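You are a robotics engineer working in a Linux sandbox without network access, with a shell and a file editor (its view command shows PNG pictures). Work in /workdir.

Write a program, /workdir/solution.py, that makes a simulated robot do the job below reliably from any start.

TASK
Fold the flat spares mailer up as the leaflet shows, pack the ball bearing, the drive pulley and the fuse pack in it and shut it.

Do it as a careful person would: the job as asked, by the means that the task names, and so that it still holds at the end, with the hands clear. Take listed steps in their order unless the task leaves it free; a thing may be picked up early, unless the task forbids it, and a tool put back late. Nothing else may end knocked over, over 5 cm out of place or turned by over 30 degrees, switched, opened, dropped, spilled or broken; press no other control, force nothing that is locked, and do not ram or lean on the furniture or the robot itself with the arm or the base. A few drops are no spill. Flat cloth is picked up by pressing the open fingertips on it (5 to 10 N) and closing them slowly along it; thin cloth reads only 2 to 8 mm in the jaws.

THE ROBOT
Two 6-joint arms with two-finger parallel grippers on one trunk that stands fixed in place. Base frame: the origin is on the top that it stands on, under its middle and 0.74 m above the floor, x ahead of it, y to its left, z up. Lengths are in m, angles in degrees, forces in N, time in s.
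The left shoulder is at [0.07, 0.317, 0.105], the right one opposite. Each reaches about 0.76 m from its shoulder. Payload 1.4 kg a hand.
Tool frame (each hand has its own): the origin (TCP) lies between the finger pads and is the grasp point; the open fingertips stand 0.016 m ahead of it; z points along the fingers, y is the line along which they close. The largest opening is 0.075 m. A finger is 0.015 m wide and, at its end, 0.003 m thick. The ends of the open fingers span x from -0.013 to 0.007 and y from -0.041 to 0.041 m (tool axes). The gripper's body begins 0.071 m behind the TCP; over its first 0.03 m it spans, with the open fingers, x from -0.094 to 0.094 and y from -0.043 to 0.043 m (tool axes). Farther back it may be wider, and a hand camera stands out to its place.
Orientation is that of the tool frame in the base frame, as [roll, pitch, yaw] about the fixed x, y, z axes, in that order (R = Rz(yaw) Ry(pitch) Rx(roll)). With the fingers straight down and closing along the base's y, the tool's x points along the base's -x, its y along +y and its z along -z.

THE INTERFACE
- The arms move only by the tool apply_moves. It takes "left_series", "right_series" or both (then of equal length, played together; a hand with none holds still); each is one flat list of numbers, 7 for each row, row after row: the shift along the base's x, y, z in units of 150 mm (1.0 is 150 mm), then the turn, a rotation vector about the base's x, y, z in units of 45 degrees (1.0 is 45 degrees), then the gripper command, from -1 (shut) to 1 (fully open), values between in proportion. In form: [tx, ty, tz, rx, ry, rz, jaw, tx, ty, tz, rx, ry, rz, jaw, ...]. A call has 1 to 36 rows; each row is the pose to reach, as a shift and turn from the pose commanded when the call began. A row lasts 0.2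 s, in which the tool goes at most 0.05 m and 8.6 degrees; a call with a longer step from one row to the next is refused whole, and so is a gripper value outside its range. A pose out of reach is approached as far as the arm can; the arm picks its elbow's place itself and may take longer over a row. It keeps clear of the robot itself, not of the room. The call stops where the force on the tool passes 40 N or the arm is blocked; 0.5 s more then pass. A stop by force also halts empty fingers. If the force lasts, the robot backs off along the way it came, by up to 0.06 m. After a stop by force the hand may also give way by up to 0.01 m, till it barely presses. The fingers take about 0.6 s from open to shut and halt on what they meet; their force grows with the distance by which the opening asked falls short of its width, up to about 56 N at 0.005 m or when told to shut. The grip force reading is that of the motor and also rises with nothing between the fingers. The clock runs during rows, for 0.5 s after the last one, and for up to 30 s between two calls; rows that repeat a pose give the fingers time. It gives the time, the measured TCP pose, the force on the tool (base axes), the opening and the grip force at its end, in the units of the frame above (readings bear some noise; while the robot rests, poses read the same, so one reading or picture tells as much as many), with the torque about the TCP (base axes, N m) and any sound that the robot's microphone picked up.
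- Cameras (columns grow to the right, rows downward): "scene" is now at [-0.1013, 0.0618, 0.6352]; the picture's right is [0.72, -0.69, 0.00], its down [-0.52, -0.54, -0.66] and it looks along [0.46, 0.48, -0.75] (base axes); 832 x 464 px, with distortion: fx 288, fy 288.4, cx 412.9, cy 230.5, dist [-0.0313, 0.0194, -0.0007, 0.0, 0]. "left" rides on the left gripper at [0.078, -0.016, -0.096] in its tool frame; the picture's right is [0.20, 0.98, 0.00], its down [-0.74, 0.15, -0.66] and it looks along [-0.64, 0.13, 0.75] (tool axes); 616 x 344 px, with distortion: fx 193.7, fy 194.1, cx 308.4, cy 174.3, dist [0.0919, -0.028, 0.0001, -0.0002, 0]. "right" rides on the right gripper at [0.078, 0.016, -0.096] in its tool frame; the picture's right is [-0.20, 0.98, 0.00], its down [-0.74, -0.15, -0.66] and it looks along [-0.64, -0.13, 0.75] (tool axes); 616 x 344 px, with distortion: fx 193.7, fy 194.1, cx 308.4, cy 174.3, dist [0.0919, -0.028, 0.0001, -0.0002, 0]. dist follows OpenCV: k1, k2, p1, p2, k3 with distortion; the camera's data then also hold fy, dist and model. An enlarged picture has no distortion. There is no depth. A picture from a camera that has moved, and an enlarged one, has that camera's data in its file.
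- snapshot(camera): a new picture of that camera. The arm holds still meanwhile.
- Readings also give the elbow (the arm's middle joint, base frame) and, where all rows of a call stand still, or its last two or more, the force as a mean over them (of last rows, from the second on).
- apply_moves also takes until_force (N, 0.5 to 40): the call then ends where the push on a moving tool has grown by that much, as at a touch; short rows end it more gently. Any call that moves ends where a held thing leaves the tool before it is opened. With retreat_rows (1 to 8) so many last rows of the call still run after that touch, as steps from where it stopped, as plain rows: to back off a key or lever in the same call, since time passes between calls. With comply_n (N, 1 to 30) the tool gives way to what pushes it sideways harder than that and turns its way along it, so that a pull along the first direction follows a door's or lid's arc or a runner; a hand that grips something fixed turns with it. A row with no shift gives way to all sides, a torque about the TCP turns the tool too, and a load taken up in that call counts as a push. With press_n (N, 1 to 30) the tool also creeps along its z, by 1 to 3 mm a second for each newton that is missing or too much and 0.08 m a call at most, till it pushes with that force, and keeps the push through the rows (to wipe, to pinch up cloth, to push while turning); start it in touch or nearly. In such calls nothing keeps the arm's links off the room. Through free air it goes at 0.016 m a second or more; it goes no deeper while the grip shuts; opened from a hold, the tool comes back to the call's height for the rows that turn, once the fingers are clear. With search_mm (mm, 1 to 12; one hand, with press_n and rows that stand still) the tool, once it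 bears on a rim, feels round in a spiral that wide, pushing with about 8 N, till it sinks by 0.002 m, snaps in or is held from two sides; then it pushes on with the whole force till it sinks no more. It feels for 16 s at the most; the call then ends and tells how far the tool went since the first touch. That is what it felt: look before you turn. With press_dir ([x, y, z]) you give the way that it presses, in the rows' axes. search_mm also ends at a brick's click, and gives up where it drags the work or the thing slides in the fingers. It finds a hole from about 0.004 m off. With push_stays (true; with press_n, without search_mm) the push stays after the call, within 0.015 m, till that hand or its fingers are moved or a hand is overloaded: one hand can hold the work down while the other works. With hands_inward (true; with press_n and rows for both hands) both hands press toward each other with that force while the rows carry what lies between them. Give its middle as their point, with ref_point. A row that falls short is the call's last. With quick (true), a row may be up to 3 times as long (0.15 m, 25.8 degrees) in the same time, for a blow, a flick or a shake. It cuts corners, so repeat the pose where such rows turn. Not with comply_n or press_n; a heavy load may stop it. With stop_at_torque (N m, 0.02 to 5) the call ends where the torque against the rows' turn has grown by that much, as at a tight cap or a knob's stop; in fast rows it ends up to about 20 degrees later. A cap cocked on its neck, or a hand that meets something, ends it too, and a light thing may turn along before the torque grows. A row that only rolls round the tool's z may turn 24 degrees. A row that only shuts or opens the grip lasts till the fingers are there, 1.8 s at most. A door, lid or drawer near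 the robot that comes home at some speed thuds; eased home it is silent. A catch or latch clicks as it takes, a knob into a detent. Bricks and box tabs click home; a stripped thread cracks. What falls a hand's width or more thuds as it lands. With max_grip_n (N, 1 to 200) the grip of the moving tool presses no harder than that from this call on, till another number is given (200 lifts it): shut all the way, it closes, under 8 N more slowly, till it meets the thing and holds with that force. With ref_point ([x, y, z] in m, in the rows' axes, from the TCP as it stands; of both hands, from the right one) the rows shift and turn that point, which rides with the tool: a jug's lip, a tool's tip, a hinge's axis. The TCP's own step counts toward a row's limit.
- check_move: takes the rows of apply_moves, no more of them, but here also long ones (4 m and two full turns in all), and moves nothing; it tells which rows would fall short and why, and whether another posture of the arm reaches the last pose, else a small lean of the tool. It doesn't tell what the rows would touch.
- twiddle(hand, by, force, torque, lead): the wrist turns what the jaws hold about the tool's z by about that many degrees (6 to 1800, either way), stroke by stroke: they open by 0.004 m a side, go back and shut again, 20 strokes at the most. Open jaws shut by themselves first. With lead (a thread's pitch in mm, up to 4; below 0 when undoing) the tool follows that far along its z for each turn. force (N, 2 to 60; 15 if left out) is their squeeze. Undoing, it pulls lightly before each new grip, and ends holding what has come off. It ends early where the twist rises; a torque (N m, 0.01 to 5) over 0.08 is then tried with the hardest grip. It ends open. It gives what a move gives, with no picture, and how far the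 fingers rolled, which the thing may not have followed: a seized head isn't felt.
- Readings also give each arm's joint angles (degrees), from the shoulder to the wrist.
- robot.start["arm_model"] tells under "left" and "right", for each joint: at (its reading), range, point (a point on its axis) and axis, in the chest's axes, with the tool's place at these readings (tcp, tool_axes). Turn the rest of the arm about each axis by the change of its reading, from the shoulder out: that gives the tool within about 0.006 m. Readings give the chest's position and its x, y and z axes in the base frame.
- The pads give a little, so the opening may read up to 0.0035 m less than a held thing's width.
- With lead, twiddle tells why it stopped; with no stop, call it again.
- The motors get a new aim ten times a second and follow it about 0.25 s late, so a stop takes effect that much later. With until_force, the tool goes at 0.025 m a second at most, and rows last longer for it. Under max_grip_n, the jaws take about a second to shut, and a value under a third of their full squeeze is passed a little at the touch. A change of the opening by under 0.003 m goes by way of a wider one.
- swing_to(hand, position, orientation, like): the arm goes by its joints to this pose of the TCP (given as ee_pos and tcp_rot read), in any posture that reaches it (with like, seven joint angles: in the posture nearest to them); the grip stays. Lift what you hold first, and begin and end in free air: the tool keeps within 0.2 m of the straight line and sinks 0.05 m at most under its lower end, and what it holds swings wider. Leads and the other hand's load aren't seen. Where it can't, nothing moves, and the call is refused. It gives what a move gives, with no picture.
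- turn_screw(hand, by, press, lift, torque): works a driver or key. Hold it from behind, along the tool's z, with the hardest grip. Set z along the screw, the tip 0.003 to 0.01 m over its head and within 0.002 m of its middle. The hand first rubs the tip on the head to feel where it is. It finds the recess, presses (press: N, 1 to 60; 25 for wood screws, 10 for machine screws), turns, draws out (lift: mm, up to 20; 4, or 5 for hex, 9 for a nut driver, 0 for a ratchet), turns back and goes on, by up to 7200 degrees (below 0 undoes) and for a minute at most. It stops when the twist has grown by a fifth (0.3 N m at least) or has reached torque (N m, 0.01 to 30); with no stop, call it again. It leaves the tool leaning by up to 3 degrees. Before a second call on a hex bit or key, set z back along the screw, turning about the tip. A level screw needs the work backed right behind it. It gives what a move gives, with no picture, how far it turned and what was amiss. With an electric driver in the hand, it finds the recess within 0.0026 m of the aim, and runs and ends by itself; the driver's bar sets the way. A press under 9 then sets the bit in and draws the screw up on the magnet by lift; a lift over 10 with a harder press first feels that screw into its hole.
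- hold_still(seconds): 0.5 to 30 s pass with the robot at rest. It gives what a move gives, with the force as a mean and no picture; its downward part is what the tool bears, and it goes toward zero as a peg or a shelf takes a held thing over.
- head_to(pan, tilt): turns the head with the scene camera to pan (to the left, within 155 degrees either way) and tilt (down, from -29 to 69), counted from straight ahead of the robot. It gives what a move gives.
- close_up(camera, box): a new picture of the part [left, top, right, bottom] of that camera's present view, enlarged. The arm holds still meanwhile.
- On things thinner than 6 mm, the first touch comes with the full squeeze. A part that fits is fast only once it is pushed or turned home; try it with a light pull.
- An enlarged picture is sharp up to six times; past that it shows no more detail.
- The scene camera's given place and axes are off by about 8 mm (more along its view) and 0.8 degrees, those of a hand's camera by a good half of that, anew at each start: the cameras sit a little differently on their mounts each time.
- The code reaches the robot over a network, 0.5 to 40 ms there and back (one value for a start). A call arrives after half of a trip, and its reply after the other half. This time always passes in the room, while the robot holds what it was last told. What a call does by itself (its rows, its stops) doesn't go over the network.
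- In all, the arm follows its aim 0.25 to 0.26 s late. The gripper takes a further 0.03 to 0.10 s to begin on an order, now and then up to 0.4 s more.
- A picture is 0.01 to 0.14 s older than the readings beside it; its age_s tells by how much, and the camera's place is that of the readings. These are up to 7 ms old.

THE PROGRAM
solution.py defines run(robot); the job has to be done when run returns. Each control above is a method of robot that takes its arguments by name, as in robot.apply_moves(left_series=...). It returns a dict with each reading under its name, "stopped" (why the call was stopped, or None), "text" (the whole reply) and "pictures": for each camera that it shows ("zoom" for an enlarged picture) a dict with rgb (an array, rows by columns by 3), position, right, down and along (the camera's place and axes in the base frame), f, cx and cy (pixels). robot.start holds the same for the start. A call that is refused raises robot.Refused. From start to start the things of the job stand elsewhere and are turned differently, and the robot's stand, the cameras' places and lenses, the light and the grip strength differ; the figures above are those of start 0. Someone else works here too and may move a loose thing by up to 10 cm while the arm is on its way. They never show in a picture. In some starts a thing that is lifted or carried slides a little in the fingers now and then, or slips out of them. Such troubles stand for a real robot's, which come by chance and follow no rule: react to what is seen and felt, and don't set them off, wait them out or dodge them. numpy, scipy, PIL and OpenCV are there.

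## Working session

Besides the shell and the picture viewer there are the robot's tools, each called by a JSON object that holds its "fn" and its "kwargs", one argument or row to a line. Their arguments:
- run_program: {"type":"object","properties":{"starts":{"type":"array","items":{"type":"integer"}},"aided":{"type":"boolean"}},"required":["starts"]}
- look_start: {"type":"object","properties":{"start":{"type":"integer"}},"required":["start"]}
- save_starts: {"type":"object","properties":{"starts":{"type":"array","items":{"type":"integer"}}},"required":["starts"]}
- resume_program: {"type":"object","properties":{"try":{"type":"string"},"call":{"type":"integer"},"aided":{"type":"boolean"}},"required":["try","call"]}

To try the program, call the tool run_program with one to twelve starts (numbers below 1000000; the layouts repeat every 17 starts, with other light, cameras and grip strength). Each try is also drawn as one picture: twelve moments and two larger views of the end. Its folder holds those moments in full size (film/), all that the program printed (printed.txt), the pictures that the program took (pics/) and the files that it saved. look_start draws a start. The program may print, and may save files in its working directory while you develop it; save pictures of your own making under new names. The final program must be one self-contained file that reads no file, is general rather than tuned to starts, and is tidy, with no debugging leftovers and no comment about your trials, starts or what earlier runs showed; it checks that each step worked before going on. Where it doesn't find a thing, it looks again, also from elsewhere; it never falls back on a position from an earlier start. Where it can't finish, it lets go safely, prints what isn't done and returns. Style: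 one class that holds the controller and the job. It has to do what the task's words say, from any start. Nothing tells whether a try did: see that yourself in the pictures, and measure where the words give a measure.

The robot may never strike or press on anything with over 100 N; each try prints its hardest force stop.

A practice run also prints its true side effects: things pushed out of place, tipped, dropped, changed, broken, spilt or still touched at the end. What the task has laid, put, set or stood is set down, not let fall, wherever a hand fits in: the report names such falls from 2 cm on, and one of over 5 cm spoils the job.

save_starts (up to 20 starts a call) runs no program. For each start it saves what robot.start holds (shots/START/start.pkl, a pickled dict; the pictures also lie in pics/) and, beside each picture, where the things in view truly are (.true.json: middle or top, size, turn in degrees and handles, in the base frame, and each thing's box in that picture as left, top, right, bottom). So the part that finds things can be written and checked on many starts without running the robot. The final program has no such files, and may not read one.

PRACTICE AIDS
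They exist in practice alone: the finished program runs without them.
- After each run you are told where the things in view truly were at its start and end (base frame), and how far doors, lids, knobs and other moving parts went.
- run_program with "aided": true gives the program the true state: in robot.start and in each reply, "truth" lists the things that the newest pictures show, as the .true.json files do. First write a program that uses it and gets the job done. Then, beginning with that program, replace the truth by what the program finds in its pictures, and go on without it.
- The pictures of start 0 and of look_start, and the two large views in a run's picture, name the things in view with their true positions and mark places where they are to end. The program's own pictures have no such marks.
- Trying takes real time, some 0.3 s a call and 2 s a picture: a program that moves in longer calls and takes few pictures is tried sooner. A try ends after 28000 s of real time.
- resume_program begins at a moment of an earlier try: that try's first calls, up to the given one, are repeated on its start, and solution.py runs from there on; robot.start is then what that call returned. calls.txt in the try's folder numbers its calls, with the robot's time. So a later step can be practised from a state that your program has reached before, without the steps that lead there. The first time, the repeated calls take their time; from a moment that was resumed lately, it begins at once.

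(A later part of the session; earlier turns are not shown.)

{"fn": "run_program", "kwargs": {
  "starts": [1112,1113,1114,1115,1116,1118,1119,1120,1121,1122,1123,1134]
}}

```text
start 1112: the program ran to its end; ended at 1193 s after 541 calls; force stops 0; side effects: none; picture: runs/118_start1112/film.png
truly, at the start (base frame, m): flat spares mailer middle [0.305, 0.336, 0.002], turned 90.0 degrees; ball bearing middle [0.342, 0.722, 0.009], turned 133.0 degrees; flat spares mailer inside top [0.303, 0.336, 0.003], turned 90.0 degrees; drive pulley middle [0.376, 0.011, 0.009], turned -78.0 degrees; fuse pack middle [0.233, 0.538, 0.009], turned 0.0 degrees; flat spares mailer front wall middle [0.398, 0.335, 0.002], turned to -0.0 degrees (shut 90.0, open 0.0); flat spares mailer wall top middle [0.425, 0.335, 0.002], turned to -0.0 degrees (shut 90.0, open 0.0); flat spares mailer inner wall middle [0.452, 0.335, 0.002], turned to -0.0 degrees (shut 90.0, open 0.0); flat spares mailer left front ear middle [0.399, 0.219, 0.002], turned to -0.0 degrees (shut 90.0, open 0.0); flat spares mailer left side middle [0.304, 0.22, 0.002], turned to 0.0 degrees (shut 90.0, open 0.0); flat spares mailer right front ear middle [0.4, 0.45, 0.002], turned to -0.0 degrees (shut 90.0, open 0.0); flat spares mailer right side middle [0.306, 0.451, 0.002], turned to 0.0 degrees (shut 90.0, open 0.0); flat spares mailer back wall middle [0.211, 0.336, 0.002], turned to -0.0 degrees (shut 90.0, open 0.0); flat spares mailer left back ear middle [0.211, 0.221, 0.002], turned to 0.0 degrees (shut 90.0, open 0.0); flat spares mailer lid middle [0.123, 0.337, 0.002], turned to -0.0 degrees (shut 90.0, open 0.0); flat spares mailer left lid wing middle [0.12, 0.232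, 0.002], turned to 0.0 degrees (shut 90.0, open 0.0)
truly, at the end (base frame, m): flat spares mailer middle [0.278, 0.011, 0.002], turned -92.0 degrees; ball bearing middle [0.261, 0.054, 0.012], turned 91.0 degrees; flat spares mailer inside top [0.28, 0.011, 0.003], turned -92.0 degrees; drive pulley middle [0.262, -0.027, 0.012], turned -137.0 degrees; fuse pack middle [0.31, 0.01, 0.012], turned -92.0 degrees; flat spares mailer left side middle [0.282, 0.102, 0.026], turned to 89.8 degrees (shut 90.0, open 0.0); flat spares mailer left lid wing middle [0.286, 0.097, 0.028], turned to 90.2 degrees (shut 90.0, open 0.0); flat spares mailer right side middle [0.275, -0.081, 0.026], turned to 90.0 degrees (shut 90.0, open 0.0); flat spares mailer right lid wing middle [0.28, -0.076, 0.028], turned to 90.4 degrees (shut 90.0, open 0.0); flat spares mailer left back ear middle [0.347, 0.073, 0.026], turned to 89.4 degrees (shut 90.0, open 0.0); flat spares mailer right front ear middle [0.21, -0.049, 0.026], turned to 89.6 degrees (shut 90.0, open 0.0); flat spares mailer right back ear middle [0.342, -0.056, 0.025], turned to 89.4 degrees (shut 90.0, open 0.0); flat spares mailer wall top middle [0.212, 0.013, 0.05], turned to 90.7 degrees (shut 90.0, open 0.0); flat spares mailer lid middle [0.285, 0.01, 0.046], turned to 95.2 degrees (shut 90.0, open 0.0); flat spares mailer inner wall middle [0.216, 0.013, 0.026], turned to 88.4 degrees (shut 90.0, open 0.0); flat spares mailer lid flap middle [0.221, 0.013, 0.024], turned to 84.4 degrees (shut 90.0, open 0.0)
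truly, parts that move: flat spares mailer front wall turns from 90 (shut) to 0 (open) degrees: -0 at the start, -0 to 90.7 on the way, 89.4 at the end; flat spares mailer wall top turns from 90 (shut) to 0 (open) degrees: -0 at the start, -0.1 to 92.8 on the way, 90.7 at the end; flat spares mailer inner wall turns from 90 (shut) to 0 (open) degrees: -0 at the start, -0 to 140 on the way, 88.4 at the end; flat spares mailer left front ear turns from 90 (shut) to 0 (open) degrees: -0 at the start, -27.9 to 157.8 on the way, 89.6 at the end; flat spares mailer left side turns from 90 (shut) to 0 (open) degrees: 0 at the start, 0 to 146.7 on the way, 89.8 at the end; flat spares mailer right front ear turns from 90 (shut) to 0 (open) degrees: -0 at the start, -59.5 to 158.2 on the way, 89.6 at the end; flat spares mailer right side turns from 90 (shut) to 0 (open) degrees: 0 at the start, 0 to 155.1 on the way, 90 at the end; flat spares mailer back wall turns from 90 (shut) to 0 (open) degrees: -0 at the start, -0.8 to 87.6 on the way, 87.6 at the end
The mailer is folded, packed and shut.

start 1113: the program ran to its end; ended at 1227 s after 558 calls; force stops 0; side effects: none; picture: runs/118_start1113/film.png
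truly, at the start (base frame, m): flat spares mailer middle [0.293, 0.279, 0.002], turned 105.0 degrees; ball bearing middle [0.299, 0.454, 0.009], turned 9.0 degrees; flat spares mailer inside top [0.291, 0.279, 0.003], turned 105.0 degrees; drive pulley middle [0.297, 0.049, 0.009], turned -166.0 degrees; fuse pack middle [0.437, 0.499, 0.009], turned 85.0 degrees; leaflet middle [0.051, 0.662, 0.133], turned 89.0 degrees; flat spares mailer right side middle [0.264, 0.391, 0.002], turned to 0.0 degrees (shut 90.0, open 0.0); flat spares mailer right back ear middle [0.174, 0.368, 0.002], turned to 0.0 degrees (shut 90.0, open 0.0); flat spares mailer right front ear middle [0.356, 0.415, 0.002], turned to -0.0 degrees (shut 90.0, open 0.0); flat spares mailer right lid wing middle [0.088, 0.334, 0.002], turned to 0.0 degrees (shut 90.0, open 0.0); flat spares mailer back wall middle [0.203, 0.256, 0.002], turned to -0.0 degrees (shut 90.0, open 0.0); flat spares mailer front wall middle [0.383, 0.303, 0.002], turned to -0.0 degrees (shut 90.0, open 0.0); flat spares mailer wall top middle [0.41, 0.31, 0.002], turned to -0.0 degrees (shut 90.0, open 0.0); flat spares mailer inner wall middle [0.436, 0.317, 0.002], turned to -0.0 degrees (shut 90.0, open 0.0); flat spares mailer lid middle [0.117, 0.234, 0.002], turned to -0.0 degrees (shut 90.0, open 0.0)
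truly, at the end (base frame, m): flat spares mailer middle [0.277, 0.016, 0.002], turned -92.0 degrees; ball bearing middle [0.262, 0.056, 0.012], turned -37.0 degrees; flat spares mailer inside top [0.279, 0.016, 0.003], turned -92.0 degrees; drive pulley middle [0.266, -0.022, 0.012], turned -132.0 degrees; fuse pack middle [0.31, 0.015, 0.012], turned -87.0 degrees; flat spares mailer left side middle [0.279, 0.107, 0.026], turned to 89.7 degrees (shut 90.0, open 0.0); flat spares mailer left lid wing middle [0.284, 0.103, 0.029], turned to 89.6 degrees (shut 90.0, open 0.0); flat spares mailer right side middle [0.274, -0.076, 0.026], turned to 89.7 degrees (shut 90.0, open 0.0); flat spares mailer left back ear middle [0.345, 0.079, 0.026], turned to 89.4 degrees (shut 90.0, open 0.0); flat spares mailer right lid wing middle [0.279, -0.072, 0.029], turned to 89.1 degrees (shut 90.0, open 0.0); flat spares mailer right back ear middle [0.341, -0.051, 0.026], turned to 89.4 degrees (shut 90.0, open 0.0); flat spares mailer right front ear middle [0.209, -0.045, 0.026], turned to 89.6 degrees (shut 90.0, open 0.0); flat spares mailer lid middle [0.284, 0.016, 0.047], turned to 94.9 degrees (shut 90.0, open 0.0); flat spares mailer wall top middle [0.211, 0.018, 0.05], turned to 91.1 degrees (shut 90.0, open 0.0); flat spares mailer lid flap middle [0.219, 0.017, 0.025], turned to 84.8 degrees (shut 90.0, open 0.0); flat spares mailer inner wall middle [0.215, 0.017, 0.026], turned to 88.1 degrees (shut 90.0, open 0.0)
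truly, parts that move: flat spares mailer right side turns from 90 (shut) to 0 (open) degrees: 0 at the start, 0 to 151.4 on the way, 89.7 at the end; flat spares mailer right back ear turns from 90 (shut) to 0 (open) degrees: 0 at the start, -46.6 to 155.8 on the way, 89.4 at the end; flat spares mailer right front ear turns from 90 (shut) to 0 (open) degrees: -0 at the start, -46.7 to 158.2 on the way, 89.6 at the end; flat spares mailer right lid wing turns from 90 (shut) to 0 (open) degrees: 0 at the start, 0 to 150.5 on the way, 89.1 at the end; flat spares mailer back wall turns from 90 (shut) to 0 (open) degrees: -0 at the start, -0.9 to 87.5 on the way, 87.5 at the end; flat spares mailer front wall turns from 90 (shut) to 0 (open) degrees: -0 at the start, -0 to 90.7 on the way, 89.4 at the end; flat spares mailer wall top turns from 90 (shut) to 0 (open) degrees: -0 at the start, -0.2 to 93.1 on the way, 91.1 at the end; flat spares mailer inner wall turns from 90 (shut) to 0 (open) degrees: -0 at the start, -0 to 137.9 on the way, 88.1 at the end
The mailer is folded, packed and shut.

start 1114: the program ran to its end; ended at 1231 s after 564 calls; force stops 0; side effects: none; picture: runs/118_start1114/film.png
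truly, at the start (base frame, m): flat spares mailer middle [0.214, 0.222, 0.002], turned 77.0 degrees; ball bearing middle [0.241, 0.473, 0.009], turned -59.0 degrees; flat spares mailer inside top [0.212, 0.222, 0.003], turned 77.0 degrees; drive pulley middle [0.399, 0.029, 0.009], turned 111.0 degrees; fuse pack middle [0.333, 0.463, 0.009], turned -168.0 degrees; leaflet middle [-0.007, 0.663, 0.133], turned 85.0 degrees; flat spares mailer right back ear middle [0.151, 0.355, 0.002], turned to 0.0 degrees (shut 90.0, open 0.0); flat spares mailer right lid wing middle [0.059, 0.366, 0.002], turned to 0.0 degrees (shut 90.0, open 0.0); flat spares mailer right side middle [0.241, 0.334, 0.002], turned to 0.0 degrees (shut 90.0, open 0.0); flat spares mailer right front ear middle [0.333, 0.312, 0.002], turned to -0.0 degrees (shut 90.0, open 0.0); flat spares mailer back wall middle [0.123, 0.243, 0.002], turned to -0.0 degrees (shut 90.0, open 0.0); flat spares mailer lid middle [0.038, 0.264, 0.002], turned to -0.0 degrees (shut 90.0, open 0.0); flat spares mailer left front ear middle [0.28, 0.087, 0.002], turned to -0.0 degrees (shut 90.0, open 0.0); flat spares mailer lid flap middle [-0.044, 0.283, 0.002], turned to 0.0 degrees (shut 90.0, open 0.0)
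truly, at the end (base frame, m): flat spares mailer middle [0.287, 0.008, 0.002], turned -93.0 degrees; ball bearing middle [0.271, 0.048, 0.012], turned -81.0 degrees; flat spares mailer inside top [0.288, 0.008, 0.003], turned -93.0 degrees; drive pulley middle [0.271, -0.032, 0.012], turned 129.0 degrees; fuse pack middle [0.319, 0.007, 0.012], turned 87.0 degrees; flat spares mailer left side middle [0.292, 0.099, 0.026], turned to 90.3 degrees (shut 90.0, open 0.0); flat spares mailer left lid wing middle [0.297, 0.095, 0.028], turned to 90.3 degrees (shut 90.0, open 0.0); flat spares mailer right side middle [0.281, -0.083, 0.026], turned to 89.8 degrees (shut 90.0, open 0.0); flat spares mailer right lid wing middle [0.287, -0.079, 0.028], turned to 90.3 degrees (shut 90.0, open 0.0); flat spares mailer left back ear middle [0.356, 0.069, 0.025], turned to 89.4 degrees (shut 90.0, open 0.0); flat spares mailer right front ear middle [0.217, -0.05, 0.026], turned to 89.6 degrees (shut 90.0, open 0.0); flat spares mailer right back ear middle [0.349, -0.06, 0.026], turned to 89.4 degrees (shut 90.0, open 0.0); flat spares mailer wall top middle [0.221, 0.012, 0.049], turned to 91.5 degrees (shut 90.0, open 0.0); flat spares mailer lid middle [0.294, 0.008, 0.046], turned to 95.1 degrees (shut 90.0, open 0.0); flat spares mailer inner wall middle [0.225, 0.012, 0.026], turned to 87.6 degrees (shut 90.0, open 0.0); flat spares mailer lid flap middle [0.229, 0.012, 0.024], turned to 84.5 degrees (shut 90.0, open 0.0)
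truly, parts that move: flat spares mailer right back ear turns from 90 (shut) to 0 (open) degrees: 0 at the start, -68.2 to 155.8 on the way, 89.4 at the end; flat spares mailer right lid wing turns from 90 (shut) to 0 (open) degrees: 0 at the start, 0 to 152.6 on the way, 90.3 at the end; flat spares mailer right side turns from 90 (shut) to 0 (open) degrees: 0 at the start, 0 to 157.7 on the way, 89.8 at the end; flat spares mailer right front ear turns from 90 (shut) to 0 (open) degrees: -0 at the start, -68.3 to 157.1 on the way, 89.6 at the end; flat spares mailer back wall turns from 90 (shut) to 0 (open) degrees: -0 at the start, -0.8 to 87.6 on the way, 87.5 at the end; flat spares mailer lid turns from 90 (shut) to 0 (open) degrees: -0 at the start, -1.3 to 95.4 on the way, 95.1 at the end; flat spares mailer left front ear turns from 90 (shut) to 0 (open) degrees: -0 at the start, -46.9 to 158.5 on the way, 89.6 at the end; flat spares mailer lid flap turns from 90 (shut) to 0 (open) degrees: 0 at the start, -3.2 to 125.9 on the way, 84.5 at the end
A step was cut short: the drive pulley is no longer there
The mailer is folded, packed and shut.

start 1115: the program ran to its end; ended at 1162 s after 595 calls; force stops 0; side effects: none; picture: runs/118_start1115/film.png
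truly, at the start (base frame, m): flat spares mailer middle [0.318, 0.157, 0.002], turned 172.0 degrees; ball bearing middle [0.511, 0.312, 0.009], turned -86.0 degrees; flat spares mailer inside top [0.317, 0.155, 0.003], turned 172.0 degrees; drive pulley middle [0.076, -0.081, 0.009], turned -47.0 degrees; fuse pack middle [0.422, 0.434, 0.009], turned -170.0 degrees; flat spares mailer inner wall middle [0.339, 0.303, 0.002], turned to 0.0 degrees (shut 90.0, open 0.0); flat spares mailer wall top middle [0.335, 0.277, 0.002], turned to -0.0 degrees (shut 90.0, open 0.0); flat spares mailer left front ear middle [0.446, 0.234, 0.002], turned to -0.0 degrees (shut 90.0, open 0.0); flat spares mailer front wall middle [0.331, 0.249, 0.002], turned to -0.0 degrees (shut 90.0, open 0.0); flat spares mailer left side middle [0.432, 0.14, 0.002], turned to 0.0 degrees (shut 90.0, open 0.0); flat spares mailer right front ear middle [0.217, 0.268, 0.002], turned to -0.0 degrees (shut 90.0, open 0.0); flat spares mailer lid flap middle [0.279, -0.105, 0.002], turned to 0.0 degrees (shut 90.0, open 0.0); flat spares mailer right side middle [0.203, 0.174, 0.002], turned to 0.0 degrees (shut 90.0, open 0.0); flat spares mailer left back ear middle [0.418, 0.049, 0.002], turned to 0.0 degrees (shut 90.0, open 0.0); flat spares mailer back wall middle [0.304, 0.065, 0.002], turned to -0.0 degrees (shut 90.0, open 0.0); flat spares mailer left lid wing middle [0.395, -0.04, 0.002], turned to 0.0 degrees (shut 90.0, open 0.0)
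truly, at the end (base frame, m): flat spares mailer middle [0.28, 0.01, 0.002], turned -93.0 degrees; ball bearing middle [0.263, 0.051, 0.012], turned -106.0 degrees; flat spares mailer inside top [0.281, 0.01, 0.003], turned -93.0 degrees; drive pulley middle [0.263, -0.027, 0.012], turned 47.0 degrees; fuse pack middle [0.313, 0.01, 0.012], turned 87.0 degrees; flat spares mailer left side middle [0.284, 0.101, 0.026], turned to 89.8 degrees (shut 90.0, open 0.0); flat spares mailer left lid wing middle [0.289, 0.097, 0.028], turned to 90.1 degrees (shut 90.0, open 0.0); flat spares mailer right side middle [0.276, -0.081, 0.026], turned to 90.0 degrees (shut 90.0, open 0.0); flat spares mailer right lid wing middle [0.281, -0.077, 0.028], turned to 90.2 degrees (shut 90.0, open 0.0); flat spares mailer left back ear middle [0.349, 0.071, 0.026], turned to 89.4 degrees (shut 90.0, open 0.0); flat spares mailer right front ear middle [0.211, -0.049, 0.026], turned to 89.6 degrees (shut 90.0, open 0.0); flat spares mailer right back ear middle [0.343, -0.057, 0.025], turned to 89.4 degrees (shut 90.0, open 0.0); flat spares mailer wall top middle [0.214, 0.013, 0.05], turned to 90.7 degrees (shut 90.0, open 0.0); flat spares mailer lid middle [0.287, 0.01, 0.046], turned to 95.3 degrees (shut 90.0, open 0.0); flat spares mailer inner wall middle [0.218, 0.013, 0.026], turned to 88.5 degrees (shut 90.0, open 0.0); flat spares mailer lid flap middle [0.222, 0.013, 0.023], turned to 84.3 degrees (shut 90.0, open 0.0)
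truly, parts that move: flat spares mailer inner wall turns from 90 (shut) to 0 (open) degrees: 0 at the start, 0 to 139.8 on the way, 88.5 at the end; flat spares mailer wall top turns from 90 (shut) to 0 (open) degrees: -0 at the start, -1.4 to 92.7 on the way, 90.7 at the end; flat spares mailer left front ear turns from 90 (shut) to 0 (open) degrees: -0 at the start, -30.2 to 157.8 on the way, 89.6 at the end; flat spares mailer front wall turns from 90 (shut) to 0 (open) degrees: -0 at the start, -0.1 to 90.6 on the way, 89.4 at the end; flat spares mailer left side turns from 90 (shut) to 0 (open) degrees: 0 at the start, 0 to 147.2 on the way, 89.8 at the end; flat spares mailer right front ear turns from 90 (shut) to 0 (open) degrees: -0 at the start, -64.5 to 157.8 on the way, 89.6 at the end; flat spares mailer lid flap turns from 90 (shut) to 0 (open) degrees: 0 at the start, -3.4 to 126.3 on the way, 84.3 at the end; flat spares mailer right side turns from 90 (shut) to 0 (open) degrees: 0 at the start, 0 to 156.6 on the way, 90 at the end
The mailer is folded, packed and shut.

start 1116: the program ran to its end; ended at 447 s after 246 calls; force stops 0; side effects: none; picture: runs/118_start1116/film.png
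truly, at the start (base frame, m): flat spares mailer middle [0.339, 0.046, 0.002], turned 49.0 degrees; ball bearing middle [0.626, 0.148, 0.009], turned -39.0 degrees; flat spares mailer inside top [0.337, 0.047, 0.003], turned 49.0 degrees; drive pulley middle [0.221, -0.181, 0.009], turned -166.0 degrees; fuse pack middle [0.43, 0.354, 0.009], turned -70.0 degrees; flat spares mailer right back ear middle [0.343, 0.194, 0.002], turned to 0.0 degrees (shut 90.0, open 0.0); flat spares mailer right lid wing middle [0.267, 0.246, 0.002], turned to 0.0 degrees (shut 90.0, open 0.0); flat spares mailer right side middle [0.414, 0.134, 0.002], turned to 0.0 degrees (shut 90.0, open 0.0); flat spares mailer left front ear middle [0.336, -0.103, 0.002], turned to -0.0 degrees (shut 90.0, open 0.0); flat spares mailer back wall middle [0.268, 0.107, 0.002], turned to -0.0 degrees (shut 90.0, open 0.0); flat spares mailer lid middle [0.201, 0.164, 0.002], turned to -0.0 degrees (shut 90.0, open 0.0); flat spares mailer right front ear middle [0.486, 0.072, 0.002], turned to -0.0 degrees (shut 90.0, open 0.0); flat spares mailer inner wall middle [0.451, -0.05, 0.002], turned to -0.0 degrees (shut 90.0, open 0.0); flat spares mailer wall top middle [0.43, -0.032, 0.002], turned to -0.0 degrees (shut 90.0, open 0.0); flat spares mailer lid flap middle [0.137, 0.218, 0.002], turned to 0.0 degrees (shut 90.0, open 0.0); flat spares mailer front wall middle [0.409, -0.015, 0.002], turned to -0.0 degrees (shut 90.0, open 0.0)
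truly, at the end (base frame, m): flat spares mailer middle [0.304, 0.056, 0.002], turned 11.0 degrees; ball bearing middle [0.626, 0.148, 0.009], turned -39.0 degrees; flat spares mailer inside top [0.303, 0.058, 0.003], turned 11.0 degrees; drive pulley middle [0.148, -0.185, 0.009], turned -166.0 degrees; fuse pack middle [0.43, 0.354, 0.009], turned -70.0 degrees; flat spares mailer lid flap middle [0.254, 0.316, 0.002], turned to 0.1 degrees (shut 90.0, open 0.0); flat spares mailer lid middle [0.269, 0.234, 0.002], turned to 0.0 degrees (shut 90.0, open 0.0); flat spares mailer left lid wing middle [0.166, 0.217, 0.002], turned to 0.3 degrees (shut 90.0, open 0.0); flat spares mailer right lid wing middle [0.372, 0.257, 0.002], turned to 0.2 degrees (shut 90.0, open 0.0); flat spares mailer back wall middle [0.286, 0.148, 0.002], turned to -0.0 degrees (shut 90.0, open 0.0); flat spares mailer left back ear middle [0.173, 0.125, 0.002], turned to 0.1 degrees (shut 90.0, open 0.0); flat spares mailer right back ear middle [0.399, 0.169, 0.002], turned to 0.2 degrees (shut 90.0, open 0.0); flat spares mailer inner wall middle [0.331, -0.089, 0.002], turned to -0.0 degrees (shut 90.0, open 0.0); flat spares mailer left front ear middle [0.208, -0.059, 0.002], turned to -0.0 degrees (shut 90.0, open 0.0); flat spares mailer wall top middle [0.326, -0.062, 0.002], turned to -0.0 degrees (shut 90.0, open 0.0); flat spares mailer left side middle [0.19, 0.034, 0.002], turned to 0.2 degrees (shut 90.0, open 0.0)
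truly, parts that move: flat spares mailer right back ear turns from 90 (shut) to 0 (open) degrees: 0 at the start, 0 to 0.2 on the way, 0.2 at the end; flat spares mailer right lid wing turns from 90 (shut) to 0 (open) degrees: 0 at the start, 0 to 0.2 on the way, 0.2 at the end; flat spares mailer right side turns from 90 (shut) to 0 (open) degrees: 0 at the start, 0 to 0.2 on the way, 0.2 at the end; flat spares mailer left front ear turns from 90 (shut) to 0 (open) degrees: -0 at the start, -0 to -0 on the way, -0 at the end; flat spares mailer back wall turns from 90 (shut) to 0 (open) degrees: -0 at the start, -0 to -0 on the way, -0 at the end; flat spares mailer lid turns from 90 (shut) to 0 (open) degrees: -0 at the start, -0 to -0 on the way, 0 at the end; flat spares mailer right front ear turns from 90 (shut) to 0 (open) degrees: -0 at the start, -0 to -0 on the way, -0 at the end; flat spares mailer inner wall turns from 90 (shut) to 0 (open) degrees: -0 at the start, -0 to -0 on the way, -0 at the end
A step was cut short: the drive pulley has moved
A step was cut short: a hand fell short of its path
Stopped: the blank would not come to the work spot. Not done: laying out the blank, the sides, the ears, the front wall, the back wall and the flap, the wings, packing the parts, shutting the lid.

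start 1118: the program ran to its end; ended at 1156 s after 510 calls; force stops 0; side effects: none; picture: runs/118_start1118/film.png
truly, at the start (base frame, m): flat spares mailer middle [0.223, 0.242, 0.002], turned 95.0 degrees; ball bearing middle [0.364, 0.515, 0.009], turned -45.0 degrees; flat spares mailer inside top [0.221, 0.242, 0.003], turned 95.0 degrees; drive pulley middle [0.414, 0.117, 0.009], turned 46.0 degrees; fuse pack middle [0.282, 0.604, 0.009], turned -65.0 degrees; flat spares mailer inner wall middle [0.37, 0.255, 0.002], turned to -0.0 degrees (shut 90.0, open 0.0); flat spares mailer wall top middle [0.343, 0.253, 0.002], turned to -0.0 degrees (shut 90.0, open 0.0); flat spares mailer front wall middle [0.316, 0.25, 0.002], turned to -0.0 degrees (shut 90.0, open 0.0); flat spares mailer right front ear middle [0.307, 0.366, 0.002], turned to -0.0 degrees (shut 90.0, open 0.0); flat spares mailer left front ear middle [0.328, 0.135, 0.002], turned to -0.0 degrees (shut 90.0, open 0.0); flat spares mailer right side middle [0.213, 0.357, 0.002], turned to 0.0 degrees (shut 90.0, open 0.0); flat spares mailer left side middle [0.233, 0.127, 0.002], turned to 0.0 degrees (shut 90.0, open 0.0); flat spares mailer back wall middle [0.13, 0.234, 0.002], turned to -0.0 degrees (shut 90.0, open 0.0); flat spares mailer left back ear middle [0.141, 0.119, 0.002], turned to 0.0 degrees (shut 90.0, open 0.0); flat spares mailer lid middle [0.042, 0.226, 0.002], turned to -0.0 degrees (shut 90.0, open 0.0); flat spares mailer right lid wing middle [0.03, 0.33, 0.002], turned to 0.0 degrees (shut 90.0, open 0.0)
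truly, at the end (base frame, m): flat spares mailer middle [0.286, 0.004, 0.002], turned -99.0 degrees; ball bearing middle [0.273, 0.046, 0.012], turned 6.0 degrees; flat spares mailer inside top [0.287, 0.004, 0.003], turned -99.0 degrees; drive pulley middle [0.264, -0.03, 0.012], turned -43.0 degrees; fuse pack middle [0.318, -0.002, 0.012], turned 82.0 degrees; flat spares mailer left side middle [0.3, 0.094, 0.026], turned to 89.8 degrees (shut 90.0, open 0.0); flat spares mailer left lid wing middle [0.304, 0.089, 0.028], turned to 90.3 degrees (shut 90.0, open 0.0); flat spares mailer right side middle [0.271, -0.087, 0.026], turned to 89.8 degrees (shut 90.0, open 0.0); flat spares mailer right lid wing middle [0.277, -0.083, 0.028], turned to 90.0 degrees (shut 90.0, open 0.0); flat spares mailer right back ear middle [0.341, -0.07, 0.026], turned to 89.4 degrees (shut 90.0, open 0.0); flat spares mailer left back ear middle [0.361, 0.057, 0.026], turned to 89.4 degrees (shut 90.0, open 0.0); flat spares mailer wall top middle [0.22, 0.014, 0.05], turned to 90.7 degrees (shut 90.0, open 0.0); flat spares mailer front wall middle [0.217, 0.015, 0.026], turned to 89.4 degrees (shut 90.0, open 0.0); flat spares mailer inner wall middle [0.224, 0.014, 0.026], turned to 88.4 degrees (shut 90.0, open 0.0); flat spares mailer lid flap middle [0.229, 0.013, 0.023], turned to 84.3 degrees (shut 90.0, open 0.0); flat spares mailer lid middle [0.293, 0.003, 0.046], turned to 95.3 degrees (shut 90.0, open 0.0)
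truly, parts that move: flat spares mailer inner wall turns from 90 (shut) to 0 (open) degrees: -0 at the start, -0 to 139.5 on the way, 88.4 at the end; flat spares mailer wall top turns from 90 (shut) to 0 (open) degrees: -0 at the start, -0 to 92.7 on the way, 90.7 at the end; flat spares mailer front wall turns from 90 (shut) to 0 (open) degrees: -0 at the start, -0.1 to 90.7 on the way, 89.4 at the end; flat spares mailer right front ear turns from 90 (shut) to 0 (open) degrees: -0 at the start, -45.5 to 158 on the way, 89.6 at the end; flat spares mailer left front ear turns from 90 (shut) to 0 (open) degrees: -0 at the start, -30.1 to 157.6 on the way, 89.6 at the end; flat spares mailer right side turns from 90 (shut) to 0 (open) degrees: 0 at the start, 0 to 151 on the way, 89.8 at the end; flat spares mailer left side turns from 90 (shut) to 0 (open) degrees: 0 at the start, 0 to 147.2 on the way, 89.8 at the end; flat spares mailer back wall turns from 90 (shut) to 0 (open) degrees: -0 at the start, -0.9 to 87.6 on the way, 87.6 at the end
A step was cut short: the drive pulley has moved
The mailer is folded, packed and shut.

start 1119: the program ran to its end; ended at 1153 s after 501 calls; force stops 0; side effects: none; picture: runs/118_start1119/film.png
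truly, at the start (base frame, m): flat spares mailer middle [0.269, 0.29, 0.002], turned 70.0 degrees; ball bearing middle [0.242, 0.493, 0.009], turned 123.0 degrees; flat spares mailer inside top [0.268, 0.29, 0.003], turned 70.0 degrees; drive pulley middle [0.238, 0.101, 0.009], turned 144.0 degrees; fuse pack middle [0.149, 0.597, 0.009], turned -25.0 degrees; flat spares mailer wall top middle [0.383, 0.248, 0.002], turned to -0.0 degrees (shut 90.0, open 0.0); flat spares mailer front wall middle [0.357, 0.258, 0.002], turned to -0.0 degrees (shut 90.0, open 0.0); flat spares mailer inner wall middle [0.408, 0.239, 0.002], turned to -0.0 degrees (shut 90.0, open 0.0); flat spares mailer right front ear middle [0.398, 0.366, 0.002], turned to -0.0 degrees (shut 90.0, open 0.0); flat spares mailer right side middle [0.309, 0.398, 0.002], turned to 0.0 degrees (shut 90.0, open 0.0); flat spares mailer left front ear middle [0.319, 0.149, 0.002], turned to -0.0 degrees (shut 90.0, open 0.0); flat spares mailer left side middle [0.23, 0.181, 0.002], turned to 0.0 degrees (shut 90.0, open 0.0); flat spares mailer back wall middle [0.182, 0.322, 0.002], turned to -0.0 degrees (shut 90.0, open 0.0); flat spares mailer left back ear middle [0.143, 0.213, 0.002], turned to 0.0 degrees (shut 90.0, open 0.0); flat spares mailer lid middle [0.099, 0.352, 0.002], turned to -0.0 degrees (shut 90.0, open 0.0); flat spares mailer right lid wing middle [0.132, 0.452, 0.002], turned to 0.0 degrees (shut 90.0, open 0.0)
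truly, at the end (base frame, m): flat spares mailer middle [0.287, 0.004, 0.002], turned -92.0 degrees; ball bearing middle [0.27, 0.046, 0.012], turned 62.0 degrees; flat spares mailer inside top [0.289, 0.004, 0.003], turned -92.0 degrees; drive pulley middle [0.27, -0.033, 0.012], turned -176.0 degrees; fuse pack middle [0.317, 0.004, 0.012], turned -91.0 degrees; flat spares mailer left side middle [0.29, 0.096, 0.026], turned to 89.7 degrees (shut 90.0, open 0.0); flat spares mailer left lid wing middle [0.295, 0.091, 0.028], turned to 90.5 degrees (shut 90.0, open 0.0); flat spares mailer right side middle [0.284, -0.087, 0.026], turned to 89.7 degrees (shut 90.0, open 0.0); flat spares mailer right lid wing middle [0.289, -0.083, 0.028], turned to 90.1 degrees (shut 90.0, open 0.0); flat spares mailer left back ear middle [0.355, 0.067, 0.026], turned to 89.4 degrees (shut 90.0, open 0.0); flat spares mailer right front ear middle [0.219, -0.056, 0.026], turned to 89.6 degrees (shut 90.0, open 0.0); flat spares mailer right back ear middle [0.351, -0.062, 0.026], turned to 89.4 degrees (shut 90.0, open 0.0); flat spares mailer wall top middle [0.221, 0.006, 0.05], turned to 90.3 degrees (shut 90.0, open 0.0); flat spares mailer lid middle [0.294, 0.004, 0.046], turned to 95.2 degrees (shut 90.0, open 0.0); flat spares mailer inner wall middle [0.225, 0.006, 0.026], turned to 88.9 degrees (shut 90.0, open 0.0); flat spares mailer lid flap middle [0.229, 0.006, 0.024], turned to 84.4 degrees (shut 90.0, open 0.0)
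truly, parts that move: flat spares mailer wall top turns from 90 (shut) to 0 (open) degrees: -0 at the start, -0.3 to 92.4 on the way, 90.3 at the end; flat spares mailer front wall turns from 90 (shut) to 0 (open) degrees: -0 at the start, -0 to 90.6 on the way, 89.4 at the end; flat spares mailer inner wall turns from 90 (shut) to 0 (open) degrees: -0 at the start, -0 to 139.3 on the way, 88.9 at the end; flat spares mailer right front ear turns from 90 (shut) to 0 (open) degrees: -0 at the start, -33.9 to 157.2 on the way, 89.6 at the end; flat spares mailer right side turns from 90 (shut) to 0 (open) degrees: 0 at the start, 0 to 148.1 on the way, 89.7 at the end; flat spares mailer left front ear turns from 90 (shut) to 0 (open) degrees: -0 at the start, -30.2 to 158.2 on the way, 89.6 at the end; flat spares mailer left side turns from 90 (shut) to 0 (open) degrees: 0 at the start, 0 to 147.2 on the way, 89.7 at the end; flat spares mailer back wall turns from 90 (shut) to 0 (open) degrees: -0 at the start, -0.8 to 87.6 on the way, 87.6 at the end
The mailer is folded, packed and shut.

start 1120: the program ran to its end; ended at 1121 s after 473 calls; force stops 0; side effects: none; picture: runs/118_start1120/film.png
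truly, at the start (base frame, m): flat spares mailer middle [0.257, 0.215, 0.002], turned 20.0 degrees; ball bearing middle [0.406, 0.395, 0.009], turned 0.0 degrees; flat spares mailer inside top [0.256, 0.217, 0.003], turned 20.0 degrees; drive pulley middle [0.439, 0.276, 0.009], turned -13.0 degrees; fuse pack middle [0.351, 0.535, 0.009], turned -95.0 degrees; flat spares mailer right side middle [0.366, 0.254, 0.002], turned to 0.0 degrees (shut 90.0, open 0.0); flat spares mailer right back ear middle [0.334, 0.342, 0.002], turned to 0.0 degrees (shut 90.0, open 0.0); flat spares mailer right front ear middle [0.398, 0.165, 0.002], turned to -0.0 degrees (shut 90.0, open 0.0); flat spares mailer right lid wing middle [0.293, 0.424, 0.002], turned to 0.0 degrees (shut 90.0, open 0.0); flat spares mailer back wall middle [0.225, 0.303, 0.002], turned to -0.0 degrees (shut 90.0, open 0.0); flat spares mailer front wall middle [0.289, 0.127, 0.002], turned to -0.0 degrees (shut 90.0, open 0.0); flat spares mailer wall top middle [0.298, 0.102, 0.002], turned to -0.0 degrees (shut 90.0, open 0.0); flat spares mailer lid middle [0.195, 0.385, 0.002], turned to -0.0 degrees (shut 90.0, open 0.0); flat spares mailer inner wall middle [0.307, 0.076, 0.002], turned to 0.0 degrees (shut 90.0, open 0.0); flat spares mailer left side middle [0.148, 0.176, 0.002], turned to 0.0 degrees (shut 90.0, open 0.0); flat spares mailer left back ear middle [0.117, 0.263, 0.002], turned to 0.0 degrees (shut 90.0, open 0.0)
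truly, at the end (base frame, m): flat spares mailer middle [0.281, 0.023, 0.002], turned -91.0 degrees; ball bearing middle [0.262, 0.063, 0.012], turned -62.0 degrees; flat spares mailer inside top [0.283, 0.023, 0.003], turned -91.0 degrees; drive pulley middle [0.267, -0.015, 0.012], turned 82.0 degrees; fuse pack middle [0.316, 0.026, 0.012], turned 89.0 degrees; flat spares mailer left side middle [0.283, 0.114, 0.026], turned to 90.5 degrees (shut 90.0, open 0.0); flat spares mailer left lid wing middle [0.288, 0.11, 0.028], turned to 88.0 degrees (shut 90.0, open 0.0); flat spares mailer right side middle [0.28, -0.069, 0.026], turned to 90.2 degrees (shut 90.0, open 0.0); flat spares mailer right lid wing middle [0.285, -0.065, 0.028], turned to 88.9 degrees (shut 90.0, open 0.0); flat spares mailer left back ear middle [0.348, 0.086, 0.025], turned to 89.5 degrees (shut 90.0, open 0.0); flat spares mailer right front ear middle [0.215, -0.038, 0.025], turned to 89.6 degrees (shut 90.0, open 0.0); flat spares mailer right back ear middle [0.346, -0.043, 0.025], turned to 89.4 degrees (shut 90.0, open 0.0); flat spares mailer wall top middle [0.215, 0.024, 0.05], turned to 90.8 degrees (shut 90.0, open 0.0); flat spares mailer lid middle [0.289, 0.023, 0.046], turned to 95.3 degrees (shut 90.0, open 0.0); flat spares mailer inner wall middle [0.219, 0.024, 0.026], turned to 88.3 degrees (shut 90.0, open 0.0); flat spares mailer lid flap middle [0.224, 0.024, 0.023], turned to 84.3 degrees (shut 90.0, open 0.0)
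truly, parts that move: flat spares mailer right side turns from 90 (shut) to 0 (open) degrees: 0 at the start, 0 to 157.9 on the way, 90.2 at the end; flat spares mailer right back ear turns from 90 (shut) to 0 (open) degrees: 0 at the start, -68.9 to 156.9 on the way, 89.4 at the end; flat spares mailer right front ear turns from 90 (shut) to 0 (open) degrees: -0 at the start, -68.9 to 157.5 on the way, 89.6 at the end; flat spares mailer right lid wing turns from 90 (shut) to 0 (open) degrees: 0 at the start, 0 to 150.7 on the way, 88.9 at the end; flat spares mailer back wall turns from 90 (shut) to 0 (open) degrees: -0 at the start, -0.9 to 87.5 on the way, 87.5 at the end; flat spares mailer front wall turns from 90 (shut) to 0 (open) degrees: -0 at the start, -0.1 to 90.7 on the way, 89.4 at the end; flat spares mailer wall top turns from 90 (shut) to 0 (open) degrees: -0 at the start, -0 to 92.9 on the way, 90.8 at the end; flat spares mailer lid turns from 90 (shut) to 0 (open) degrees: -0 at the start, -1.3 to 95.4 on the way, 95.3 at the end
A step was cut short: a hand fell short of its path
The mailer is folded, packed and shut.

start 1121: the program ran to its end; ended at 1283 s after 571 calls; force stops 0; side effects: none; picture: runs/118_start1121/film.png
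truly, at the start (base frame, m): flat spares mailer middle [0.208, 0.143, 0.002], turned 60.0 degrees; ball bearing middle [0.38, 0.452, 0.009], turned 107.0 degrees; flat spares mailer inside top [0.206, 0.144, 0.003], turned 60.0 degrees; drive pulley middle [0.392, 0.009, 0.009], turned -170.0 degrees; fuse pack middle [0.171, 0.511, 0.009], turned 73.0 degrees; flat spares mailer right front ear middle [0.348, 0.196, 0.002], turned to -0.0 degrees (shut 90.0, open 0.0); flat spares mailer right side middle [0.265, 0.243, 0.002], turned to 0.0 degrees (shut 90.0, open 0.0); flat spares mailer right back ear middle [0.185, 0.289, 0.002], turned to 0.0 degrees (shut 90.0, open 0.0); flat spares mailer front wall middle [0.289, 0.097, 0.002], turned to -0.0 degrees (shut 90.0, open 0.0); flat spares mailer wall top middle [0.313, 0.083, 0.002], turned to -0.0 degrees (shut 90.0, open 0.0); flat spares mailer inner wall middle [0.336, 0.07, 0.002], turned to -0.0 degrees (shut 90.0, open 0.0); flat spares mailer back wall middle [0.127, 0.189, 0.002], turned to -0.0 degrees (shut 90.0, open 0.0); flat spares mailer right lid wing middle [0.1, 0.326, 0.002], turned to 0.0 degrees (shut 90.0, open 0.0); flat spares mailer left front ear middle [0.233, -0.004, 0.002], turned to -0.0 degrees (shut 90.0, open 0.0); flat spares mailer left side middle [0.15, 0.043, 0.002], turned to 0.0 degrees (shut 90.0, open 0.0); flat spares mailer lid middle [0.051, 0.233, 0.002], turned to -0.0 degrees (shut 90.0, open 0.0)
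truly, at the end (base frame, m): flat spares mailer middle [0.288, 0.035, 0.002], turned -93.0 degrees; ball bearing middle [0.271, 0.076, 0.012], turned 83.0 degrees; flat spares mailer inside top [0.29, 0.035, 0.003], turned -93.0 degrees; drive pulley middle [0.268, -0.003, 0.012], turned 27.0 degrees; fuse pack middle [0.321, 0.033, 0.012], turned -94.0 degrees; flat spares mailer left side middle [0.294, 0.126, 0.026], turned to 89.8 degrees (shut 90.0, open 0.0); flat spares mailer left lid wing middle [0.299, 0.122, 0.028], turned to 90.1 degrees (shut 90.0, open 0.0); flat spares mailer left front ear middle [0.226, 0.101, 0.026], turned to 89.6 degrees (shut 90.0, open 0.0); flat spares mailer right side middle [0.283, -0.056, 0.026], turned to 89.8 degrees (shut 90.0, open 0.0); flat spares mailer right lid wing middle [0.288, -0.052, 0.028], turned to 90.4 degrees (shut 90.0, open 0.0); flat spares mailer left back ear middle [0.358, 0.096, 0.026], turned to 89.5 degrees (shut 90.0, open 0.0); flat spares mailer wall top middle [0.222, 0.039, 0.05], turned to 90.5 degrees (shut 90.0, open 0.0); flat spares mailer right front ear middle [0.219, -0.023, 0.026], turned to 89.6 degrees (shut 90.0, open 0.0); flat spares mailer right back ear middle [0.35, -0.033, 0.026], turned to 89.5 degrees (shut 90.0, open 0.0); flat spares mailer lid middle [0.295, 0.035, 0.046], turned to 95.3 degrees (shut 90.0, open 0.0); flat spares mailer inner wall middle [0.226, 0.039, 0.026], turned to 88.7 degrees (shut 90.0, open 0.0)
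truly, parts that move: flat spares mailer right front ear turns from 90 (shut) to 0 (open) degrees: -0 at the start, -33.9 to 158.5 on the way, 89.6 at the end; flat spares mailer right side turns from 90 (shut) to 0 (open) degrees: 0 at the start, 0 to 148.1 on the way, 89.8 at the end; flat spares mailer right back ear turns from 90 (shut) to 0 (open) degrees: 0 at the start, -33.8 to 156.4 on the way, 89.5 at the end; flat spares mailer front wall turns from 90 (shut) to 0 (open) degrees: -0 at the start, -0.1 to 90.6 on the way, 89.4 at the end; flat spares mailer wall top turns from 90 (shut) to 0 (open) degrees: -0 at the start, -0.1 to 92.4 on the way, 90.5 at the end; flat spares mailer inner wall turns from 90 (shut) to 0 (open) degrees: -0 at the start, -0 to 137.1 on the way, 88.7 at the end; flat spares mailer back wall turns from 90 (shut) to 0 (open) degrees: -0 at the start, -0.8 to 87.6 on the way, 87.6 at the end; flat spares mailer right lid wing turns from 90 (shut) to 0 (open) degrees: 0 at the start, 0 to 152.9 on the way, 90.4 at the end
A step was cut short: a hand fell short of its path
A step was cut short: a hand fell short of its path
The mailer is folded, packed and shut.

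start 1122: the program ran to its end; ended at 1188 s after 516 calls; force stops 0; side effects: none; picture: runs/118_start1122/film.png
truly, at the start (base frame, m): flat spares mailer middle [0.2, 0.208, 0.002], turned 95.0 degrees; ball bearing middle [0.303, 0.433, 0.009], turned 164.0 degrees; flat spares mailer inside top [0.198, 0.208, 0.003], turned 95.0 degrees; drive pulley middle [0.269, 0.004, 0.009], turned 158.0 degrees; fuse pack middle [0.357, 0.532, 0.009], turned -174.0 degrees; leaflet middle [-0.041, 0.591, 0.133], turned 78.0 degrees; flat spares mailer right side middle [0.19, 0.323, 0.002], turned to 0.0 degrees (shut 90.0, open 0.0); flat spares mailer right back ear middle [0.098, 0.315, 0.002], turned to 0.0 degrees (shut 90.0, open 0.0); flat spares mailer right front ear middle [0.284, 0.331, 0.002], turned to -0.0 degrees (shut 90.0, open 0.0); flat spares mailer right lid wing middle [0.007, 0.297, 0.002], turned to 0.0 degrees (shut 90.0, open 0.0); flat spares mailer back wall middle [0.107, 0.2, 0.002], turned to -0.0 degrees (shut 90.0, open 0.0); flat spares mailer front wall middle [0.293, 0.216, 0.002], turned to -0.0 degrees (shut 90.0, open 0.0); flat spares mailer wall top middle [0.32, 0.218, 0.002], turned to -0.0 degrees (shut 90.0, open 0.0); flat spares mailer inner wall middle [0.347, 0.221, 0.002], turned to -0.0 degrees (shut 90.0, open 0.0); flat spares mailer lid middle [0.019, 0.192, 0.002], turned to -0.0 degrees (shut 90.0, open 0.0); flat spares mailer left front ear middle [0.304, 0.101, 0.002], turned to -0.0 degrees (shut 90.0, open 0.0)
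truly, at the end (base frame, m): flat spares mailer middle [0.28, 0.029, 0.002], turned -94.0 degrees; ball bearing middle [0.262, 0.07, 0.012], turned 139.0 degrees; flat spares mailer inside top [0.281, 0.029, 0.003], turned -94.0 degrees; drive pulley middle [0.26, -0.007, 0.012], turned 173.0 degrees; fuse pack middle [0.309, 0.028, 0.012], turned 87.0 degrees; flat spares mailer left side middle [0.286, 0.121, 0.026], turned to 89.8 degrees (shut 90.0, open 0.0); flat spares mailer left lid wing middle [0.29, 0.116, 0.028], turned to 88.7 degrees (shut 90.0, open 0.0); flat spares mailer right side middle [0.274, -0.062, 0.026], turned to 90.6 degrees (shut 90.0, open 0.0); flat spares mailer right lid wing middle [0.279, -0.058, 0.028], turned to 89.0 degrees (shut 90.0, open 0.0); flat spares mailer left back ear middle [0.35, 0.09, 0.026], turned to 89.4 degrees (shut 90.0, open 0.0); flat spares mailer wall top middle [0.214, 0.034, 0.05], turned to 90.6 degrees (shut 90.0, open 0.0); flat spares mailer right front ear middle [0.21, -0.028, 0.025], turned to 89.6 degrees (shut 90.0, open 0.0); flat spares mailer right back ear middle [0.341, -0.039, 0.025], turned to 89.5 degrees (shut 90.0, open 0.0); flat spares mailer lid middle [0.287, 0.029, 0.046], turned to 95.3 degrees (shut 90.0, open 0.0); flat spares mailer inner wall middle [0.217, 0.034, 0.026], turned to 88.6 degrees (shut 90.0, open 0.0); flat spares mailer lid flap middle [0.222, 0.033, 0.023], turned to 84.3 degrees (shut 90.0, open 0.0)
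truly, parts that move: flat spares mailer right side turns from 90 (shut) to 0 (open) degrees: 0 at the start, 0 to 158.2 on the way, 90.6 at the end; flat spares mailer right back ear turns from 90 (shut) to 0 (open) degrees: 0 at the start, -70 to 156.6 on the way, 89.5 at the end; flat spares mailer right front ear turns from 90 (shut) to 0 (open) degrees: -0 at the start, -70 to 157.5 on the way, 89.6 at the end; flat spares mailer right lid wing turns from 90 (shut) to 0 (open) degrees: 0 at the start, 0 to 150.3 on the way, 89 at the end; flat spares mailer back wall turns from 90 (shut) to 0 (open) degrees: -0 at the start, -0.9 to 87.5 on the way, 87.5 at the end; flat spares mailer front wall turns from 90 (shut) to 0 (open) degrees: -0 at the start, -0 to 90.7 on the way, 89.4 at the end; flat spares mailer wall top turns from 90 (shut) to 0 (open) degrees: -0 at the start, -0.2 to 92.6 on the way, 90.6 at the end; flat spares mailer inner wall turns from 90 (shut) to 0 (open) degrees: -0 at the start, -0 to 139.2 on the way, 88.6 at the end
A step was cut short: a hand fell short of its path
The mailer is folded, packed and shut.

start 1123: the program ran to its end; ended at 1207 s after 596 calls; force stops 0; side effects: none; picture: runs/118_start1123/film.png
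truly, at the start (base frame, m): flat spares mailer middle [0.145, -0.132, 0.002], turned 98.0 degrees; ball bearing middle [0.367, 0.086, 0.009], turned -63.0 degrees; flat spares mailer inside top [0.143, -0.132, 0.003], turned 98.0 degrees; drive pulley middle [0.378, -0.23, 0.009], turned -45.0 degrees; fuse pack middle [0.344, 0.182, 0.009], turned -97.0 degrees; flat spares mailer left front ear middle [0.255, -0.233, 0.002], turned to -0.0 degrees (shut 90.0, open 0.0); flat spares mailer inner wall middle [0.291, -0.111, 0.002], turned to -0.0 degrees (shut 90.0, open 0.0); flat spares mailer wall top middle [0.264, -0.115, 0.002], turned to -0.0 degrees (shut 90.0, open 0.0); flat spares mailer front wall middle [0.237, -0.119, 0.002], turned to -0.0 degrees (shut 90.0, open 0.0); flat spares mailer left side middle [0.161, -0.246, 0.002], turned to 0.0 degrees (shut 90.0, open 0.0); flat spares mailer left back ear middle [0.069, -0.259, 0.002], turned to 0.0 degrees (shut 90.0, open 0.0); flat spares mailer right front ear middle [0.223, -0.004, 0.002], turned to -0.0 degrees (shut 90.0, open 0.0); flat spares mailer back wall middle [0.052, -0.145, 0.002], turned to -0.0 degrees (shut 90.0, open 0.0); flat spares mailer right side middle [0.129, -0.017, 0.002], turned to 0.0 degrees (shut 90.0, open 0.0); flat spares mailer left lid wing middle [-0.023, -0.261, 0.002], turned to 0.0 degrees (shut 90.0, open 0.0)
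truly, at the end (base frame, m): flat spares mailer middle [0.285, 0.035, 0.002], turned -89.0 degrees; ball bearing middle [0.265, 0.075, 0.012], turned 56.0 degrees; flat spares mailer inside top [0.287, 0.035, 0.003], turned -89.0 degrees; drive pulley middle [0.267, -0.006, 0.012], turned -146.0 degrees; fuse pack middle [0.318, 0.037, 0.012], turned -89.0 degrees; flat spares mailer left side middle [0.283, 0.126, 0.026], turned to 89.8 degrees (shut 90.0, open 0.0); flat spares mailer left lid wing middle [0.288, 0.122, 0.028], turned to 88.2 degrees (shut 90.0, open 0.0); flat spares mailer left back ear middle [0.349, 0.101, 0.026], turned to 89.4 degrees (shut 90.0, open 0.0); flat spares mailer right side middle [0.287, -0.057, 0.026], turned to 90.1 degrees (shut 90.0, open 0.0); flat spares mailer right lid wing middle [0.292, -0.052, 0.028], turned to 89.1 degrees (shut 90.0, open 0.0); flat spares mailer lid middle [0.292, 0.035, 0.046], turned to 95.2 degrees (shut 90.0, open 0.0); flat spares mailer wall top middle [0.219, 0.033, 0.049], turned to 91.2 degrees (shut 90.0, open 0.0); flat spares mailer right front ear middle [0.22, -0.029, 0.026], turned to 89.6 degrees (shut 90.0, open 0.0); flat spares mailer inner wall middle [0.223, 0.033, 0.026], turned to 88.0 degrees (shut 90.0, open 0.0); flat spares mailer lid flap middle [0.227, 0.033, 0.024], turned to 84.4 degrees (shut 90.0, open 0.0); flat spares mailer front wall middle [0.216, 0.033, 0.026], turned to 89.4 degrees (shut 90.0, open 0.0)
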